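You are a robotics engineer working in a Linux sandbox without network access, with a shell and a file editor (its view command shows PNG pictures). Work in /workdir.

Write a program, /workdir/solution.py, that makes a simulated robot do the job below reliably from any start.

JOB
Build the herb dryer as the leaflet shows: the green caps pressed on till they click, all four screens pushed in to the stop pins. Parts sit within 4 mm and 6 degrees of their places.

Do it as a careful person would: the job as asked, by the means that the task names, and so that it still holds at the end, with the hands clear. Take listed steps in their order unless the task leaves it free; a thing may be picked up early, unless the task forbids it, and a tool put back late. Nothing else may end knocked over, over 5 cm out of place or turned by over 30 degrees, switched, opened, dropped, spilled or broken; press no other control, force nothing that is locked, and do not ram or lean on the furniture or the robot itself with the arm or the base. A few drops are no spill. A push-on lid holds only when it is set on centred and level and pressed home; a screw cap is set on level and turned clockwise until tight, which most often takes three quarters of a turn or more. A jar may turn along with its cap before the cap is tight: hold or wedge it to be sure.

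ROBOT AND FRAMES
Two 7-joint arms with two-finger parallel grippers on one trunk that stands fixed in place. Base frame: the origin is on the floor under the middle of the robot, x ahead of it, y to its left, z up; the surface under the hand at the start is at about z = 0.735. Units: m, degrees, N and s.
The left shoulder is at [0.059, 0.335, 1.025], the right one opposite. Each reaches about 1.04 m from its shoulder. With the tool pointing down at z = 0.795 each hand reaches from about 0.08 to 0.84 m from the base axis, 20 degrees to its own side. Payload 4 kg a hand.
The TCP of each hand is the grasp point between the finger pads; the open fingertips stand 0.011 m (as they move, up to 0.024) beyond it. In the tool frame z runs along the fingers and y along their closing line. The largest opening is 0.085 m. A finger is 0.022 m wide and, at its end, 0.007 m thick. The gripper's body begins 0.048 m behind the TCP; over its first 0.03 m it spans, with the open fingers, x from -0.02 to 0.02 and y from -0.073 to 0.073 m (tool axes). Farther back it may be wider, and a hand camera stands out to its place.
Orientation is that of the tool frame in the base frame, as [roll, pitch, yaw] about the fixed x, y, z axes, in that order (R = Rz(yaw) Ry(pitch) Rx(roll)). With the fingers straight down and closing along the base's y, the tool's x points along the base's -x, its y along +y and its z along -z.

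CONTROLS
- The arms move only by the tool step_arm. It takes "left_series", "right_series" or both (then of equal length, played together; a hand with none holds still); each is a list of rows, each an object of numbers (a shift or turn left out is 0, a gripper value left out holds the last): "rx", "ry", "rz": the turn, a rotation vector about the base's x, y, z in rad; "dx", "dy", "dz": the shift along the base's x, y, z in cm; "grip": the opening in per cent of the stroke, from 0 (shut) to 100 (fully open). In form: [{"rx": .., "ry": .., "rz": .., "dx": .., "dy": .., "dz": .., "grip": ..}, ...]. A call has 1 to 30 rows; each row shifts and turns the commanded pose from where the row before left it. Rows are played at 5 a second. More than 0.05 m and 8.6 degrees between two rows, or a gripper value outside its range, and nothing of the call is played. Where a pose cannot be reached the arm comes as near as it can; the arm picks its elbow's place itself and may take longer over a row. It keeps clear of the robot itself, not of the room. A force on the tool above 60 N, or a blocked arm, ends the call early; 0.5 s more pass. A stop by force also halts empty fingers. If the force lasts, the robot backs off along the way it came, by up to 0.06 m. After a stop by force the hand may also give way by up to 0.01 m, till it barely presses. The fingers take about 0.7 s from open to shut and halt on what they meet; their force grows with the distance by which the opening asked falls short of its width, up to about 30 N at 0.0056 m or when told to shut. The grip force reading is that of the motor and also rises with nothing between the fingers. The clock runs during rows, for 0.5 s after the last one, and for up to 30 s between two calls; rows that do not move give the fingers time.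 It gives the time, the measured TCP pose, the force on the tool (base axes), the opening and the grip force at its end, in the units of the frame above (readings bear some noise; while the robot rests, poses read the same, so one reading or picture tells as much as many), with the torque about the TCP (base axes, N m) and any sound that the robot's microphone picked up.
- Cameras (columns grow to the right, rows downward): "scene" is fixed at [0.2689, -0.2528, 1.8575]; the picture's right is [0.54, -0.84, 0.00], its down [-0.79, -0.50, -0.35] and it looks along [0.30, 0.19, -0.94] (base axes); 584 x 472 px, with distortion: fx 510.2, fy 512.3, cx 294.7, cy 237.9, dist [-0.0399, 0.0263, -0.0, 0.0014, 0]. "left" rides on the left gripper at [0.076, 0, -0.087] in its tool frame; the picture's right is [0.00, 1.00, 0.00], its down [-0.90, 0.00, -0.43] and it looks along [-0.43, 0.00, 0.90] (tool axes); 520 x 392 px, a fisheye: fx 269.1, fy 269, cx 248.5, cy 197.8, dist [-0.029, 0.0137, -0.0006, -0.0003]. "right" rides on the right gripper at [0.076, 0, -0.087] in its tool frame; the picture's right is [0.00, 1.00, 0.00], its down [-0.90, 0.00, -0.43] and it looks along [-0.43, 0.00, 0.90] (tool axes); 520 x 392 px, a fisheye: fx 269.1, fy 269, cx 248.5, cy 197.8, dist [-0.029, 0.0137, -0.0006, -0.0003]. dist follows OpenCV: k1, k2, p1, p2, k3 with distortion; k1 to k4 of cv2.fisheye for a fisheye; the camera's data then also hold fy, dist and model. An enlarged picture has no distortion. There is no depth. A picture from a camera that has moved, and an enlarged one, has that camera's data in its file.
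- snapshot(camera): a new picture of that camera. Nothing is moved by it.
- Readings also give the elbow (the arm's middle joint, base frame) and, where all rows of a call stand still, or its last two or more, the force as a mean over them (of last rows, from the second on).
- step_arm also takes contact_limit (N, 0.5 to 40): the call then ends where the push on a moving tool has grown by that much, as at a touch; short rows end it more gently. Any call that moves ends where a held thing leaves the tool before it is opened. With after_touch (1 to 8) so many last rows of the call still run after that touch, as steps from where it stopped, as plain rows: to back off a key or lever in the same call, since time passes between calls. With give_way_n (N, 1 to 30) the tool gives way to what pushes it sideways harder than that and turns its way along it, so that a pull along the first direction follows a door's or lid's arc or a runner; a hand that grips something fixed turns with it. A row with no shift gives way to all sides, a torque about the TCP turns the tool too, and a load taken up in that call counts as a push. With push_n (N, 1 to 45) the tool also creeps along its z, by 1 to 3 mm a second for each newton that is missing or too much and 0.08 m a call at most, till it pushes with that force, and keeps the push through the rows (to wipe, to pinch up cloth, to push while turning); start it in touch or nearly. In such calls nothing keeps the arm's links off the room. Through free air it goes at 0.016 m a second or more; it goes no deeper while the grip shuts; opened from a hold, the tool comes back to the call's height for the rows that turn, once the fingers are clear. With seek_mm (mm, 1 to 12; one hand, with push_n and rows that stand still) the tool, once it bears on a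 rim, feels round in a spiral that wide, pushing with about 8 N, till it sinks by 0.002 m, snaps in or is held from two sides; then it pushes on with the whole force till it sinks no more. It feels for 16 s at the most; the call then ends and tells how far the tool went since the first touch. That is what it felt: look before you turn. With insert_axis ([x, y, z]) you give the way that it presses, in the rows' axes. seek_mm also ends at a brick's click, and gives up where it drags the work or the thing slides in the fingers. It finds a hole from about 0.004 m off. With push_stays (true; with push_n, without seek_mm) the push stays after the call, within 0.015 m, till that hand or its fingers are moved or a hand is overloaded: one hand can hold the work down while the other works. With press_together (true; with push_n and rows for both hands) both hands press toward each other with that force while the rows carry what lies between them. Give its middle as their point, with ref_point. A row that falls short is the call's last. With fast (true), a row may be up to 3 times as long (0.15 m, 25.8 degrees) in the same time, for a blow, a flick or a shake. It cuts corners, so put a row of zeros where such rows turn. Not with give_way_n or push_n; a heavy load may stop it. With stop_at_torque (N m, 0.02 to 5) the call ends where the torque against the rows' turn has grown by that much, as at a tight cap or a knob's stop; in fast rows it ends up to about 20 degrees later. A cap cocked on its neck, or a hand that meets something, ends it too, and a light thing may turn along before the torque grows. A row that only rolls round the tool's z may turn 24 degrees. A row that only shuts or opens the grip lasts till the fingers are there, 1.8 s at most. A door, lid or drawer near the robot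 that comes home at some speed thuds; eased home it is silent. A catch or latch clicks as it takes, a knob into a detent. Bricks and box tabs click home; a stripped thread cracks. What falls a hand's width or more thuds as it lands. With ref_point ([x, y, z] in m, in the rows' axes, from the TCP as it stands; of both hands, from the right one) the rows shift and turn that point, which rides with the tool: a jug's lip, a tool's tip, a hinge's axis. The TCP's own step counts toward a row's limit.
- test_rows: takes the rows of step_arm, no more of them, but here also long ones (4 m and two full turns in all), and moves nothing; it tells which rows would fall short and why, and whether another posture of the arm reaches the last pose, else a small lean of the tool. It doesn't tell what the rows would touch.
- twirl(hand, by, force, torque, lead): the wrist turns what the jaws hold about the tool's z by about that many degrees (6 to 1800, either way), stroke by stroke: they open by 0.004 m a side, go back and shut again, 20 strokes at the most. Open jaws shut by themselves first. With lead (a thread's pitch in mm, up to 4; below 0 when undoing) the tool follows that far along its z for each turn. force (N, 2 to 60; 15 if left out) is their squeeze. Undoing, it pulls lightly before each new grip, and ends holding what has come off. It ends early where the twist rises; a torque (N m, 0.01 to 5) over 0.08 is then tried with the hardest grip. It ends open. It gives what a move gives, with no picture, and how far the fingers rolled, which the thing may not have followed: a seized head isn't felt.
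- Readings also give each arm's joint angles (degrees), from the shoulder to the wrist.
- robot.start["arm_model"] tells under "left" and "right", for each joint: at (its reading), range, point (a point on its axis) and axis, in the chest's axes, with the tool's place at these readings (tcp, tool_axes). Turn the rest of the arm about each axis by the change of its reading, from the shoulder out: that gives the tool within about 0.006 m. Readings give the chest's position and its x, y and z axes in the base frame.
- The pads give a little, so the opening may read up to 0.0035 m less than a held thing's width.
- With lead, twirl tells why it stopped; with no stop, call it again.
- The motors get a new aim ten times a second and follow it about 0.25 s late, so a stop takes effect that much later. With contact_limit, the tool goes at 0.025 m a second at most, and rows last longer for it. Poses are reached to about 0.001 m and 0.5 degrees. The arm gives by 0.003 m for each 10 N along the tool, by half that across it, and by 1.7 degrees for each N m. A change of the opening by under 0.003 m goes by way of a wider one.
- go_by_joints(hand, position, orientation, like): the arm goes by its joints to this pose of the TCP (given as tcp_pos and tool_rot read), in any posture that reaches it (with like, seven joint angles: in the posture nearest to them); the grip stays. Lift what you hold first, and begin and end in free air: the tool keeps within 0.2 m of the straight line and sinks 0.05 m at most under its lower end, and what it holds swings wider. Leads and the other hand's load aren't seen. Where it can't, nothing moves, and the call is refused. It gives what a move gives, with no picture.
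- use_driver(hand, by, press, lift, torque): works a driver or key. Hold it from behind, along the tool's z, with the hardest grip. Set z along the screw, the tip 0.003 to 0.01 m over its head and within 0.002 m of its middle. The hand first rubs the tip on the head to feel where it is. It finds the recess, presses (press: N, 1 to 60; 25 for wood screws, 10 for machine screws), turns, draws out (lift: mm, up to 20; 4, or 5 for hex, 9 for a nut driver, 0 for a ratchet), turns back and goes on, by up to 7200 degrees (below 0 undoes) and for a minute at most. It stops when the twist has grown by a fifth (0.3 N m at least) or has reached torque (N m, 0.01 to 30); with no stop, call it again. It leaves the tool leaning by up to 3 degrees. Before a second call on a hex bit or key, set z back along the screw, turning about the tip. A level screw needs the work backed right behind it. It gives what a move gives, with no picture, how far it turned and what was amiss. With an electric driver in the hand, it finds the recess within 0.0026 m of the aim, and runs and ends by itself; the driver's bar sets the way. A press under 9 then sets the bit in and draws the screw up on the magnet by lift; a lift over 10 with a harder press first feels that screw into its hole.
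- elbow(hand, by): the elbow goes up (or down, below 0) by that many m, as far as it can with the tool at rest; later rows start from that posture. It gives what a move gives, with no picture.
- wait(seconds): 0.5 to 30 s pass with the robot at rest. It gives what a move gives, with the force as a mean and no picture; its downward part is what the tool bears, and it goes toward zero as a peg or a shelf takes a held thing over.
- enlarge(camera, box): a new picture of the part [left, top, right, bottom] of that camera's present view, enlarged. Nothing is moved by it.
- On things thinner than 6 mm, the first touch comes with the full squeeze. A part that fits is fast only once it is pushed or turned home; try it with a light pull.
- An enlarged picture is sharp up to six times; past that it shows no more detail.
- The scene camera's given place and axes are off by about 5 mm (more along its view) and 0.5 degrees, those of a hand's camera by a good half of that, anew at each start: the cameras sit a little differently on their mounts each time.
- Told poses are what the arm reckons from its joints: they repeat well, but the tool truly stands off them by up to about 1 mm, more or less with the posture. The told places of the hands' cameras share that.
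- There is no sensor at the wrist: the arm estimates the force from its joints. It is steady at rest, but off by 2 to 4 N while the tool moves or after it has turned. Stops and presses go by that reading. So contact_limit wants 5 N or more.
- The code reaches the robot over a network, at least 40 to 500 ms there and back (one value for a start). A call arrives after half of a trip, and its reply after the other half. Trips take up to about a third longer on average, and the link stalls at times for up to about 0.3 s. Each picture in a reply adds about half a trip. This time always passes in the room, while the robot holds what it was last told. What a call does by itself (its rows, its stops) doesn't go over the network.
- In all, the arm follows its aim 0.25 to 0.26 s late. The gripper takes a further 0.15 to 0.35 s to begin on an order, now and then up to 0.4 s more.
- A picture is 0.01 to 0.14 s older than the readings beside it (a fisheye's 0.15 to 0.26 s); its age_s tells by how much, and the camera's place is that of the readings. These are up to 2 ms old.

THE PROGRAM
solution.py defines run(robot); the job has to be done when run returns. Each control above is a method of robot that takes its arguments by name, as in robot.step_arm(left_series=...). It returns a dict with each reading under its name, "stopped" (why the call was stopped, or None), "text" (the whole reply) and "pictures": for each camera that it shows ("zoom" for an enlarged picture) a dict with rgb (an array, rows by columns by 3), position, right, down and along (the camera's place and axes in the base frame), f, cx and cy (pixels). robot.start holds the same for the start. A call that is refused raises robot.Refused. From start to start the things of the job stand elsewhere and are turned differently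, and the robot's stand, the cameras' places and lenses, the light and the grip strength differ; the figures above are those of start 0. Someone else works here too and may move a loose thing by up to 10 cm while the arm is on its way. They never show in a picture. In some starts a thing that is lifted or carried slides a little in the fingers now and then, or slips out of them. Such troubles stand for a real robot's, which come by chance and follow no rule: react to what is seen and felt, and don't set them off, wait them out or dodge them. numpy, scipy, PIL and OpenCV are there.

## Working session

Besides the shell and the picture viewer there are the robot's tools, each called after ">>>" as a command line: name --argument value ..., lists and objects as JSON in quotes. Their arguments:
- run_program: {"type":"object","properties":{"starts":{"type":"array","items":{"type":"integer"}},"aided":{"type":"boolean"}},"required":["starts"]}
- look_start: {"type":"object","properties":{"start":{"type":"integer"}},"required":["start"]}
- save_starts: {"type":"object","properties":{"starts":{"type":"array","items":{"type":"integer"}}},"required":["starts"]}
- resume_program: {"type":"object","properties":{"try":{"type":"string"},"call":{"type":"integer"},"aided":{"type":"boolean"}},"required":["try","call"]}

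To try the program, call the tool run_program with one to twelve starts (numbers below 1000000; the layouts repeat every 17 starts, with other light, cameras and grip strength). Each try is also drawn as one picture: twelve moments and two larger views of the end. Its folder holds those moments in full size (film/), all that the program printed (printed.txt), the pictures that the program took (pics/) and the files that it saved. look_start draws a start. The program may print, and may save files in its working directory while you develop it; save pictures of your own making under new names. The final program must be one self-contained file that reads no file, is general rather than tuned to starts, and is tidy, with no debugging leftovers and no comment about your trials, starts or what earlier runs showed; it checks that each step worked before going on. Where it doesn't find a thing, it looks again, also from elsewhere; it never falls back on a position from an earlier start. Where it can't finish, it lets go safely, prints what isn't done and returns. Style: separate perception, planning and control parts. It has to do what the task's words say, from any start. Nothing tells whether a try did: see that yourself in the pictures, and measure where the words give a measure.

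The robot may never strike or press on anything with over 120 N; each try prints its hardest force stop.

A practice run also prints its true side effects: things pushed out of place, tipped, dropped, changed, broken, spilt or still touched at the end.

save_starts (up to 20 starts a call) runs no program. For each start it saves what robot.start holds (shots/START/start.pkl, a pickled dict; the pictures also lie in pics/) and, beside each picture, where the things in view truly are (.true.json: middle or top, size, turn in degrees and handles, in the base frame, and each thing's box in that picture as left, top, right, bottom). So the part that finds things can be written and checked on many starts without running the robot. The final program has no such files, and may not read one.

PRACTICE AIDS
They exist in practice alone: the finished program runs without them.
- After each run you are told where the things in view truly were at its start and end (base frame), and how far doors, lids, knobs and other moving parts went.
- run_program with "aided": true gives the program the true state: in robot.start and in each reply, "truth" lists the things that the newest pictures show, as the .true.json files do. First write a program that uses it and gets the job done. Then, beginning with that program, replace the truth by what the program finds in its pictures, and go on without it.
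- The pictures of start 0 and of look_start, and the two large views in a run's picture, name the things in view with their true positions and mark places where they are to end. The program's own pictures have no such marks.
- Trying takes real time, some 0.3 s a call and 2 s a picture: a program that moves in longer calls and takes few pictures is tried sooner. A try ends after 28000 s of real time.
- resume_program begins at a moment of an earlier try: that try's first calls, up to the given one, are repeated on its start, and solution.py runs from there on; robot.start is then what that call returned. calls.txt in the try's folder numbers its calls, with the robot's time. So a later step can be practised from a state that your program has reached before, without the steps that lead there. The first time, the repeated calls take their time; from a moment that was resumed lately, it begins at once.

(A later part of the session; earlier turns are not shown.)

>>> run_program --starts '[0,1,6,10]'

```text
start 0: the program ran to its end; ended at 72 s after 53 calls; force stops 0; side effects: none; picture: runs/007_start0/film.png
truly, at the start (base frame, m): side frame middle [0.631, 0.25, 0.837], turned -90.0 degrees; top rail middle [0.501, -0.084, 0.75], turned -90.0 degrees; stop pin middle [0.517, 0.257, 0.839], turned -90.0 degrees; side frame middle [0.631, -0.417, 0.837], turned 90.0 degrees; top rail middle [0.446, -0.084, 0.75], turned -90.0 degrees; stop pin middle [0.515, -0.425, 0.839], turned -90.0 degrees; gauze screen middle [0.484, 0.131, 0.752], turned -90.0 degrees; gauze screen middle [0.468, -0.283, 0.752], turned 9.0 degrees; gauze screen middle [0.638, 0.131, 0.752], turned -90.0 degrees; gauze screen middle [0.638, -0.299, 0.752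], turned -90.0 degrees; green cap middle [0.574, 0.289, 0.753], turned 154.0 degrees; green cap middle [0.563, -0.517, 0.744], turned 58.0 degrees; green cap middle [0.703, 0.354, 0.744], turned 142.0 degrees; green cap middle [0.41, -0.546, 0.744], turned -94.0 degrees; dryer work board middle [0.561, -0.084, 0.762], turned -90.0 degrees; dryer base middle [0.621, -0.084, 0.757], turned -90.0 degrees
truly, at the end (base frame, m): side frame middle [0.631, 0.25, 0.837], turned -90.0 degrees; top rail middle [0.501, -0.084, 0.75], turned -90.0 degrees; stop pin middle [0.517, 0.257, 0.839], turned -90.0 degrees; side frame middle [0.631, -0.417, 0.837], turned 90.0 degrees; top rail middle [0.446, -0.084, 0.75], turned -90.0 degrees; stop pin middle [0.515, -0.425, 0.839], turned -90.0 degrees; gauze screen middle [0.484, 0.131, 0.752], turned -90.0 degrees; gauze screen middle [0.468, -0.283, 0.752], turned 9.0 degrees; gauze screen middle [0.638, 0.131, 0.752], turned -90.0 degrees; gauze screen middle [0.638, -0.299, 0.752], turned -90.0 degrees; green cap middle [0.574, 0.289, 0.753], turned 154.0 degrees; green cap middle [0.563, -0.517, 0.744], turned 58.0 degrees; green cap middle [0.703, 0.354, 0.744], turned 142.0 degrees; green cap middle [0.41, -0.546, 0.744], turned -94.0 degrees; dryer base middle [0.621, -0.084, 0.757], turned -90.0 degrees; dryer work board middle [0.561, -0.084, 0.762], turned -90.0 degrees
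1, 152.0]
y-z      t  49.5 cmd[  0.    0.9 -15. ] e[-0.4  0.   0.2] [0.1  0.   0.23] foot[-0.4  0.3  0.2] F[0.0, 0.7, 0.7] q[19.0, 22.2, -4.8, 92.4, 9.6, 52.0, 152.0]
y-z      t  50.5 cmd[  0.    0.6 -16. ] e[-0.3  0.3  0.3] [0.1  0.   0.23] foot[-0.3  0.6  0.3] F[-1.3, 1.3, 1.2] q[19.0, 22.3, -4.8, 92.5, 9.6, 51.8, 152.0]
y-z      t  51.5 cmd[  0.    0.3 -17. ] e[ 0.3 -0.2  0.1] [0.1  0.   0.23] foot[0.3 0.1 0.1] F[-2.1, 0.4, 0.8] q[18.9, 22.3, -4.8, 92.6, 9.6, 51.6, 152.1]
y-z      t  52.6 cmd[  0.   0. -18.] e[0.1 0.1 0.1] [0.1  0.   0.23] foot[0.1 0.4 0.1] F[-1.5, 0.4, 1.3] q[18.9, 22.4, -4.8, 92.7, 9.7, 51.4, 152.0]
z        t  53.6 cmd[  0.   0. -19.] e[ 0.2 -0.1  0.1] [0.1  0.   0.23] foot[0.2 0.2 0.1] F[-0.1, -0.3, -0.2] q[18.9, 22.5, -4.8, 92.8, 9.7, 51.3, 152.0]
z        t  54.6 cmd[  0.   0. -20.] e[-0.1  0.   0.2] [0.1  0.   0.23] foot[-0.1  0.3  0.2] F[-0.1, 0.6, -0.6] q[18.9, 22.5, -4.8, 93.0, 9.7, 51.1, 151.9]
z        t  55.7 cmd[  0.   0. -21.] e[0.2 0.  0.1] [0.1  0.   0.23] foot[0.2 0.3 0.1] F[-0.1, -0.2, -0.1] q[18.9, 22.6, -4.8, 93.1, 9.7, 50.9, 151.9]
z        t  56.7 cmd[  0.   0. -22.] e[0.1 0.  0. ] [0.1  0.   0.23] foot[0.1 0.3 0. ] F[-0.8, 0.7, -0.3] q[18.9, 22.6, -4.8, 93.2, 9.8, 50.7, 151.9]
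z        t  57.6 cmd[  0.   0. -23.] e[0.2 0.  0.1] [0.1  0.   0.23] foot[0.2 0.3 0.1] F[-0.3, 1.1, -0.5] q[18.9, 22.7, -4.8, 93.3, 9.8, 50.5, 151.8]
z        t  58.6 cmd[  0.   0. -24.] e[-0.2  0.  -0.1] [0.1  0.   0.23] foot[-0.2  0.3 -0.1] F[-0.6, 0.3, -0.2] q[18.9, 22.7, -4.8, 93.4, 9.8, 50.4, 151.8]
z        t  59.6 cmd[  0.   0. -25.] e[ 0.   0.  -0.2] [0.1  0.   0.23] foot[-0.   0.3 -0.2] F[-0.3, 0.3, 0.5] q[18.9, 22.8, -4.8, 93.6, 9.9, 50.2, 151.7]
z        t  60.6 cmd[  0.   0. -26.] e[ 0.1  0.  -0.2] [0.1  0.   0.23] foot[ 0.1  0.3 -0.2] F[1.6, -1.4, 0.5] q[18.9, 22.9, -4.8, 93.7, 9.9, 50.0, 151.7]
slow     t  63.6 cmd[  0.   0. -29.] e[-0.1  0.1  0.9] [0.1  0.   0.23] foot[-0.1  0.4  0.9] F[-0.6, -0.1, 0.1] q[18.9, 23.0, -4.8, 93.9, 9.9, 49.7, 151.6]
slow     t  66.5 cmd[  0.   0. -32.] e[ 0.  -0.1  0.3] [0.1  0.   0.23] foot[-0.   0.2  0.3] F[1.5, -0.3, -0.5] q[18.9, 23.2, -4.8, 94.3, 10.0, 49.1, 151.5]
slow     t  69.2 cmd[  0.   0. -35.] e[-0.4 -0.2  0.4] [0.1  0.   0.23] foot[-0.4  0.1  0.4] F[0.6, 0.5, 0.7] q[18.9, 23.4, -4.8, 94.6, 10.1, 48.6, 151.4]
slow     t  72.1 cmd[  0.   0. -38.] e[-0.3 -0.1 -0.1] [0.1  0.   0.23] foot[-0.3  0.2 -0.1] F[0.3, -0.5, -2.0] q[18.9, 23.6, -4.8, 95.0, 10.2, 48.0, 151.2]
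1797979395.6774473

start 1: the program ran to its end; ended at 60 s after 53 calls; force stops 0; side effects: none; picture: runs/007_start1/film.png
truly, at the start (base frame, m): side frame middle [0.631, 0.349, 0.837], turned -90.0 degrees; top rail middle [0.501, 0.016, 0.75], turned -90.0 degrees; stop pin middle [0.517, 0.357, 0.839], turned -90.0 degrees; side frame middle [0.631, -0.317, 0.837], turned 90.0 degrees; top rail middle [0.446, 0.016, 0.75], turned -90.0 degrees; stop pin middle [0.515, -0.325, 0.839], turned -90.0 degrees; gauze screen middle [0.484, 0.231, 0.752], turned -90.0 degrees; gauze screen middle [0.484, -0.199, 0.752], turned -90.0 degrees; gauze screen middle [0.677, 0.227, 0.752], turned -176.0 degrees; gauze screen middle [0.698, -0.184, 0.752], turned -4.0 degrees; green cap middle [0.568, 0.401, 0.753], turned -118.0 degrees; green cap middle [0.39, -0.163, 0.744], turned 176.0 degrees; green cap middle [0.39, 0.093, 0.744], turned -152.0 degrees; green cap middle [0.505, -0.368, 0.753], turned -107.0 degrees; dryer work board middle [0.561, 0.016, 0.762], turned -90.0 degrees; dryer base middle [0.621, 0.016, 0.757], turned -90.0 degrees
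truly, at the end (base frame, m): side frame middle [0.631, 0.349, 0.837], turned -90.0 degrees; top rail middle [0.501, 0.016, 0.75], turned -90.0 degrees; stop pin middle [0.517, 0.357, 0.839], turned -90.0 degrees; side frame middle [0.631, -0.317, 0.837], turned 90.0 degrees; top rail middle [0.446, 0.016, 0.75], turned -90.0 degrees; stop pin middle [0.515, -0.325, 0.839], turned -90.0 degrees; gauze screen middle [0.484, 0.231, 0.752], turned -90.0 degrees; gauze screen middle [0.484, -0.199, 0.752], turned -90.0 degrees; gauze screen middle [0.677, 0.227, 0.752], turned -176.0 degrees; gauze screen middle [0.698, -0.184, 0.752], turned -4.0 degrees; green cap middle [0.568, 0.401, 0.753], turned -118.0 degrees; green cap middle [0.39, -0.163, 0.744], turned 176.0 degrees; green cap middle [0.39, 0.093, 0.744], turned -152.0 degrees; green cap middle [0.505, -0.368, 0.753], turned -107.0 degrees; dryer base middle [0.621, 0.016, 0.757], turned -90.0 degrees; dryer work board middle [0.561, 0.016, 0.762], turned -90.0 degrees
   0.2  -0.13] foot[-0.2 -0.4  0. ] F[-2.3, -1.9, -1.0] q[19.2, 22.4, -4.7, 92.0, 9.8, 52.4, 151.4]
y-z      t  41.4 cmd[  0.    0.6 -16. ] e[0.  0.4 0.2] [-0.1   0.1  -0.13] foot[-0.3  0.1  0.2] F[-2.4, -1.9, -1.3] q[19.2, 22.5, -4.7, 92.2, 9.9, 52.2, 151.3]
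y-z      t  42.2 cmd[  0.    0.3 -17. ] e[-0.7 -0.3 -0.6] [-0.19  0.2  -0.15] foot[-1.3 -0.9 -0.6] F[-2.0, -1.7, -1.3] q[19.1, 22.5, -4.7, 92.5, 9.9, 51.9, 151.4]
y-z      t  43.0 cmd[  0.   0. -18.] e[-0.4  0.2 -0.1] [-0.1   0.2  -0.13] foot[-1.  -0.1 -0.1] F[-2.3, -1.6, -1.1] q[19.1, 22.5, -4.7, 92.6, 9.9, 51.8, 151.3]
z        t  43.8 cmd[  0.   0. -19.] e[ 0.5 -0.4 -0.3] [-0.19  0.2  -0.15] foot[-0.1 -1.  -0.3] F[-0.7, 0.1, 0.3] q[19.0, 22.7, -4.7, 92.6, 9.9, 51.7, 151.4]
z        t  44.5 cmd[  0.   0. -20.] e[-0.6 -0.2  0.2] [-0.19  0.2  -0.15] foot[-1.2 -0.8  0.2] F[0.7, -0.1, 0.0] q[19.1, 22.6, -4.8, 92.8, 10.0, 51.5, 151.3]
z        t  45.3 cmd[  0.   0. -21.] e[-0.1 -0.4  0.2] [-0.19  0.2  -0.15] foot[-0.7 -1.   0.2] F[-0.1, 0.1, -0.1] q[19.0, 22.7, -4.8, 92.8, 10.0, 51.4, 151.3]
z        t  46.1 cmd[  0.   0. -22.] e[-0.2 -0.6  0.2] [-0.19  0.2  -0.15] foot[-0.8 -1.2  0.2] F[-0.2, -0.1, 0.0] q[19.0, 22.7, -4.8, 93.0, 10.0, 51.2, 151.3]
z        t  46.9 cmd[  0.   0. -23.] e[-0.3 -0.3  0. ] [-0.19  0.2  -0.15] foot[-0.9 -0.9  0. ] F[-0.2, 0.2, 0.1] q[19.0, 22.8, -4.8, 93.1, 10.0, 51.0, 151.2]
z        t  47.6 cmd[  0.   0. -24.] e[-0.2 -0.1  0.1] [-0.19  0.2  -0.15] foot[-0.8 -0.7  0.1] F[0.1, 0.0, 0.0] q[19.0, 22.9, -4.8, 93.2, 10.1, 50.8, 151.2]
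z        t  48.4 cmd[  0.   0. -25.] e[ 0.3  0.5 -0.3] [-0.19  0.2  -0.15] foot[-0.3 -0.1 -0.3] F[-0.1, 0.1, 0.8] q[19.1, 23.0, -4.8, 93.2, 10.1, 50.7, 151.1]
z        t  49.2 cmd[  0.   0. -26.] e[0.3 0.6 0. ] [-0.1   0.1  -0.13] foot[0.  0.3 0. ] F[0.3, -0.1, 0.0] q[19.1, 23.1, -4.8, 93.3, 10.2, 50.5, 151.0]
slow     t  51.8 cmd[  0.   0. -29.] e[0.2 0.7 0.7] [-0.1   0.2  -0.13] foot[-0.4  0.4  0.7] F[0.2, 0.4, -0.2] q[19.1, 23.2, -4.7, 93.6, 10.2, 50.1, 150.9]
slow     t  54.4 cmd[  0.   0. -32.] e[ 0.2 -0.2  0.1] [-0.1   0.2  -0.13] foot[-0.4 -0.5  0.1] F[0.4, -0.6, -0.7] q[20.3, 23.3, -3.0, 94.0, 9.3, 49.4, 151.7]
slow     t  57.0 cmd[  0.   0. -35.] e[ 0.  -0.1 -0.3] [-0.19  0.2  -0.15] foot[-0.6 -0.7 -0.3] F[-0.1, -0.3, 0.5] q[20.3, 23.5, -3.0, 94.4, 9.4, 48.9, 151.6]
slow     t  59.5 cmd[  0.   0. -38.] e[-0.1  0.   0.8] [-0.1   0.2  -0.13] foot[-0.7 -0.3  0.8] F[-0.4, 0.0, 0.1] q[20.3, 23.6, -3.0, 94.6, 9.5, 48.5, 151.5]
1797979383.6181476

start 6: the program ran to its end; ended at 60 s after 53 calls; force stops 0; side effects: none; picture: runs/007_start6/film.png
truly, at the start (base frame, m): side frame middle [0.531, 0.349, 0.837], turned -90.0 degrees; top rail middle [0.401, 0.016, 0.75], turned -90.0 degrees; stop pin middle [0.417, 0.357, 0.839], turned -90.0 degrees; side frame middle [0.531, -0.317, 0.837], turned 90.0 degrees; top rail middle [0.346, 0.016, 0.75], turned -90.0 degrees; stop pin middle [0.415, -0.325, 0.839], turned -90.0 degrees; gauze screen middle [0.384, 0.231, 0.752], turned -90.0 degrees; gauze screen middle [0.384, -0.199, 0.752], turned -90.0 degrees; gauze screen middle [0.538, 0.231, 0.752], turned -90.0 degrees; gauze screen middle [0.538, -0.199, 0.752], turned -90.0 degrees; green cap middle [0.502, 0.458, 0.744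], turned -127.0 degrees; green cap middle [0.362, -0.489, 0.744], turned -9.0 degrees; green cap middle [0.313, 0.129, 0.753], turned -179.0 degrees; green cap middle [0.313, -0.361, 0.753], turned 84.0 degrees; dryer base middle [0.521, 0.016, 0.757], turned -90.0 degrees; dryer work board middle [0.461, 0.016, 0.762], turned -90.0 degrees
truly, at the end (base frame, m): side frame middle [0.531, 0.349, 0.837], turned -90.0 degrees; top rail middle [0.401, 0.016, 0.75], turned -90.0 degrees; stop pin middle [0.417, 0.357, 0.839], turned -90.0 degrees; side frame middle [0.531, -0.317, 0.837], turned 90.0 degrees; top rail middle [0.346, 0.016, 0.75], turned -90.0 degrees; stop pin middle [0.415, -0.325, 0.839], turned -90.0 degrees; gauze screen middle [0.384, 0.231, 0.752], turned -90.0 degrees; gauze screen middle [0.384, -0.199, 0.752], turned -90.0 degrees; gauze screen middle [0.538, 0.231, 0.752], turned -90.0 degrees; gauze screen middle [0.538, -0.199, 0.752], turned -90.0 degrees; green cap middle [0.502, 0.458, 0.744], turned -127.0 degrees; green cap middle [0.362, -0.489, 0.744], turned -9.0 degrees; green cap middle [0.313, 0.129, 0.753], turned -179.0 degrees; green cap middle [0.313, -0.361, 0.753], turned 84.0 degrees; dryer base middle [0.521, 0.016, 0.757], turned -90.0 degrees; dryer work board middle [0.461, 0.016, 0.762], turned -90.0 degrees
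2  0.2] [-0.1   0.2   0.07] foot[-0.7 -0.1  0.2] F[0.4, -2.4, 1.1] q[19.1, 22.4, -4.8, 92.1, 9.7, 52.4, 151.8]
y-z      t  42.1 cmd[  0.    0.6 -16. ] e[ 0.4 -0.4  0.4] [-0.1   0.2   0.07] foot[-0.2 -0.7  0.4] F[-0.9, -1.5, 1.1] q[19.0, 22.5, -4.8, 92.1, 9.7, 52.2, 151.9]
y-z      t  42.9 cmd[  0.    0.3 -17. ] e[ 0.4 -0.1  0.2] [-0.1   0.2   0.07] foot[-0.2 -0.4  0.2] F[-0.4, -1.5, 1.2] q[19.0, 22.5, -4.8, 92.3, 9.7, 52.1, 151.8]
y-z      t  43.7 cmd[  0.   0. -18.] e[0.2 0.2 0.1] [-0.1   0.2   0.07] foot[-0.4 -0.1  0.1] F[0.1, -0.8, 0.8] q[19.0, 22.6, -4.8, 92.4, 9.7, 51.9, 151.8]
z        t  44.5 cmd[  0.   0. -19.] e[0.2 0.2 0. ] [-0.1   0.2   0.07] foot[-0.4 -0.1  0. ] F[-0.4, -1.1, 0.3] q[19.0, 22.6, -4.8, 92.5, 9.8, 51.7, 151.8]
z        t  45.2 cmd[  0.   0. -20.] e[ 0.1  0.1 -0.2] [-0.1   0.2   0.07] foot[-0.5 -0.2 -0.2] F[1.1, -0.5, -0.5] q[19.0, 22.7, -4.8, 92.7, 9.8, 51.5, 151.7]
z        t  46.0 cmd[  0.   0. -21.] e[ 0.1  0.  -0.2] [-0.1   0.2   0.07] foot[-0.5 -0.3 -0.2] F[-0.9, 0.4, 0.3] q[19.0, 22.8, -4.8, 92.8, 9.8, 51.3, 151.7]
z        t  46.8 cmd[  0.   0. -22.] e[ 0.1  0.  -0.1] [-0.1   0.2   0.07] foot[-0.5 -0.3 -0.1] F[-0.4, 0.3, 0.0] q[19.0, 22.8, -4.8, 92.9, 9.9, 51.1, 151.6]
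z        t  47.6 cmd[  0.   0. -23.] e[0.1 0.1 0. ] [-0.1   0.2   0.07] foot[-0.5 -0.2  0. ] F[0.6, 0.3, 0.1] q[19.0, 22.9, -4.8, 93.0, 9.9, 51.0, 151.6]
z        t  48.4 cmd[  0.   0. -24.] e[0.  0.1 0.7] [-0.1   0.2   0.07] foot[-0.6 -0.2  0.7] F[-0.9, 0.3, 0.5] q[19.0, 22.9, -4.8, 93.0, 9.9, 51.0, 151.6]
z        t  49.1 cmd[  0.   0. -25.] e[0.  0.3 0.7] [-0.1   0.2   0.07] foot[-0.6  0.   0.7] F[-0.4, -0.7, -0.1] q[19.0, 22.9, -4.8, 93.2, 9.9, 50.8, 151.6]
z        t  49.9 cmd[  0.   0. -26.] e[0.  0.1 0.6] [-0.1   0.2   0.07] foot[-0.6 -0.2  0.6] F[-0.1, 0.1, 0.5] q[19.0, 23.0, -4.8, 93.3, 9.9, 50.6, 151.5]
slow     t  52.5 cmd[  0.   0. -29.] e[-0.1  0.1  0.1] [-0.1   0.2   0.07] foot[-0.7 -0.2  0.1] F[1.2, 0.9, -1.7] q[19.0, 23.2, -4.8, 93.7, 10.0, 50.0, 151.4]
slow     t  55.0 cmd[  0.   0. -32.] e[-0.2 -0.1 -0.1] [-0.1   0.2   0.07] foot[-0.8 -0.4 -0.1] F[-0.2, 0.2, 1.1] q[19.0, 23.4, -4.8, 94.0, 10.1, 49.5, 151.3]
slow     t  57.6 cmd[  0.   0. -35.] e[-0.3 -0.1 -0.4] [-0.1   0.2   0.07] foot[-0.9 -0.4 -0.4] F[-0.6, -0.9, 0.1] q[19.0, 23.6, -4.8, 94.4, 10.2, 48.9, 151.1]
slow     t  60.2 cmd[  0.   0. -38.] e[-0.4 -0.1  0.5] [-0.1   0.2   0.07] foot[-1.  -0.4  0.5] F[-0.2, -0.2, -1.0] q[19.0, 23.7, -4.8, 94.6, 10.3, 48.6, 151.1]
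1797979382.4211965

start 10: the program ran to its end; ended at 61 s after 53 calls; force stops 0; side effects: none; picture: runs/007_start10/film.png
truly, at the start (base frame, m): side frame middle [0.581, 0.249, 0.837], turned -90.0 degrees; top rail middle [0.412, -0.081, 0.75], turned 98.0 degrees; stop pin middle [0.467, 0.257, 0.839], turned -90.0 degrees; side frame middle [0.581, -0.417, 0.837], turned 90.0 degrees; top rail middle [0.34, -0.009, 0.741], turned -88.0 degrees; stop pin middle [0.465, -0.425, 0.839], turned -90.0 degrees; gauze screen middle [0.434, 0.131, 0.752], turned -90.0 degrees; gauze screen middle [0.434, -0.299, 0.752], turned -90.0 degrees; gauze screen middle [0.588, 0.131, 0.752], turned -90.0 degrees; gauze screen middle [0.588, -0.299, 0.752], turned -90.0 degrees; green cap middle [0.472, 0.367, 0.744], turned 110.0 degrees; green cap middle [0.588, -0.478, 0.753], turned 107.0 degrees; green cap middle [0.566, 0.315, 0.753], turned -141.0 degrees; green cap middle [0.471, -0.547, 0.744], turned 129.0 degrees; dryer work board middle [0.511, -0.084, 0.762], turned -90.0 degrees; dryer base middle [0.571, -0.084, 0.757], turned -90.0 degrees
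truly, at the end (base frame, m): side frame middle [0.581, 0.249, 0.837], turned -90.0 degrees; top rail middle [0.412, -0.081, 0.75], turned 98.0 degrees; stop pin middle [0.467, 0.257, 0.839], turned -90.0 degrees; side frame middle [0.581, -0.417, 0.837], turned 90.0 degrees; top rail middle [0.34, -0.009, 0.741], turned -88.0 degrees; stop pin middle [0.465, -0.425, 0.839], turned -90.0 degrees; gauze screen middle [0.434, 0.131, 0.752], turned -90.0 degrees; gauze screen middle [0.434, -0.299, 0.752], turned -90.0 degrees; gauze screen middle [0.588, 0.131, 0.752], turned -90.0 degrees; gauze screen middle [0.588, -0.299, 0.752], turned -90.0 degrees; green cap middle [0.472, 0.367, 0.744], turned 110.0 degrees; green cap middle [0.588, -0.478, 0.753], turned 107.0 degrees; green cap middle [0.566, 0.315, 0.753], turned -141.0 degrees; green cap middle [0.471, -0.547, 0.744], turned 129.0 degrees; dryer base middle [0.571, -0.084, 0.757], turned -90.0 degrees; dryer work board middle [0.511, -0.084, 0.762], turned -90.0 degrees
] e[0.  0.4 0.1] [-0.1   0.   -0.23] foot[-0.   0.1  0.1] F[1.4, -1.0, 1.3] q[19.2, 22.3, -4.9, 92.3, 10.0, 52.0, 151.2]
y-z      t  42.5 cmd[  0.    0.6 -16. ] e[-0.4 -0.2  0.1] [-0.1   0.   -0.23] foot[-0.4 -0.5  0.1] F[1.1, -1.1, 0.7] q[19.0, 22.3, -4.9, 92.6, 10.0, 51.8, 151.2]
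y-z      t  43.2 cmd[  0.    0.3 -17. ] e[-0.4  0.1 -0.3] [-0.1   0.   -0.13] foot[-0.4 -0.2 -0.3] F[0.9, -1.2, 0.8] q[19.1, 22.4, -4.9, 92.7, 10.0, 51.6, 151.2]
y-z      t  44.0 cmd[  0.   0. -18.] e[ 0.2  0.5 -0.4] [-0.   0.  -0.2] foot[ 0.2  0.5 -0.4] F[0.5, 0.0, 0.6] q[20.1, 22.4, -3.3, 92.8, 9.1, 51.4, 152.0]
z        t  44.9 cmd[  0.   0. -19.] e[0.3 0.  0. ] [-0.1   0.   -0.13] foot[ 0.3 -0.3  0. ] F[0.1, -0.3, 0.0] q[20.1, 22.4, -3.3, 92.9, 9.2, 51.2, 152.0]
z        t  45.6 cmd[  0.   0. -20.] e[ 0.2 -0.1 -0.4] [-0.1   0.   -0.13] foot[ 0.2 -0.4 -0.4] F[-0.3, 0.1, 0.4] q[20.1, 22.5, -3.3, 93.0, 9.2, 51.0, 151.9]
z        t  46.5 cmd[  0.   0. -21.] e[ 0.1 -0.1  0.7] [-0.1   0.   -0.13] foot[ 0.1 -0.4  0.7] F[-0.2, 0.4, 0.0] q[20.1, 22.5, -3.3, 93.0, 9.2, 51.0, 151.9]
z        t  47.2 cmd[  0.   0. -22.] e[0.2 0.1 0.8] [-0.1   0.   -0.13] foot[ 0.2 -0.2  0.8] F[-0.1, -0.3, -0.3] q[20.1, 22.6, -3.3, 93.1, 9.2, 50.9, 151.9]
z        t  48.1 cmd[  0.   0. -23.] e[0.2 0.1 0.5] [-0.1   0.   -0.13] foot[ 0.2 -0.2  0.5] F[0.1, -0.6, -0.7] q[20.1, 22.6, -3.3, 93.2, 9.3, 50.7, 151.8]
z        t  48.9 cmd[  0.   0. -24.] e[0.1 0.  0.7] [-0.1   0.   -0.13] foot[ 0.1 -0.3  0.7] F[0.3, 0.2, -0.2] q[20.1, 22.7, -3.3, 93.4, 9.3, 50.5, 151.8]
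z        t  49.6 cmd[  0.   0. -25.] e[0.2 0.  0.3] [-0.1   0.   -0.13] foot[ 0.2 -0.3  0.3] F[-0.4, -0.2, -0.4] q[20.1, 22.8, -3.3, 93.5, 9.3, 50.3, 151.7]
z        t  50.5 cmd[  0.   0. -26.] e[0.2 0.1 0.2] [-0.1   0.   -0.13] foot[ 0.2 -0.2  0.2] F[0.1, 0.5, 0.6] q[20.1, 22.8, -3.3, 93.6, 9.4, 50.1, 151.7]
slow     t  53.1 cmd[  0.   0. -29.] e[-0.1  0.1 -0.1] [-0.1   0.   -0.13] foot[-0.1 -0.2 -0.1] F[-0.3, -0.5, 0.9] q[20.1, 23.0, -3.3, 94.0, 9.5, 49.6, 151.6]
slow     t  55.6 cmd[  0.   0. -32.] e[-0.2  0.2 -0.4] [-0.1   0.   -0.13] foot[-0.2 -0.1 -0.4] F[-0.1, 0.3, 1.2] q[20.1, 23.2, -3.3, 94.3, 9.6, 49.0, 151.4]
slow     t  58.2 cmd[  0.   0. -35.] e[0.1 0.1 0.6] [-0.1   0.   -0.13] foot[ 0.1 -0.2  0.6] F[0.2, -0.9, -0.6] q[20.1, 23.3, -3.3, 94.6, 9.6, 48.7, 151.4]
slow     t  60.8 cmd[  0.   0. -38.] e[-0.4  0.   0.1] [-0.1   0.   -0.13] foot[-0.4 -0.3  0.1] F[-0.4, 0.4, -0.5] q[20.1, 23.5, -3.3, 94.9, 9.7, 48.1, 151.2]
1797979382.1443367
```

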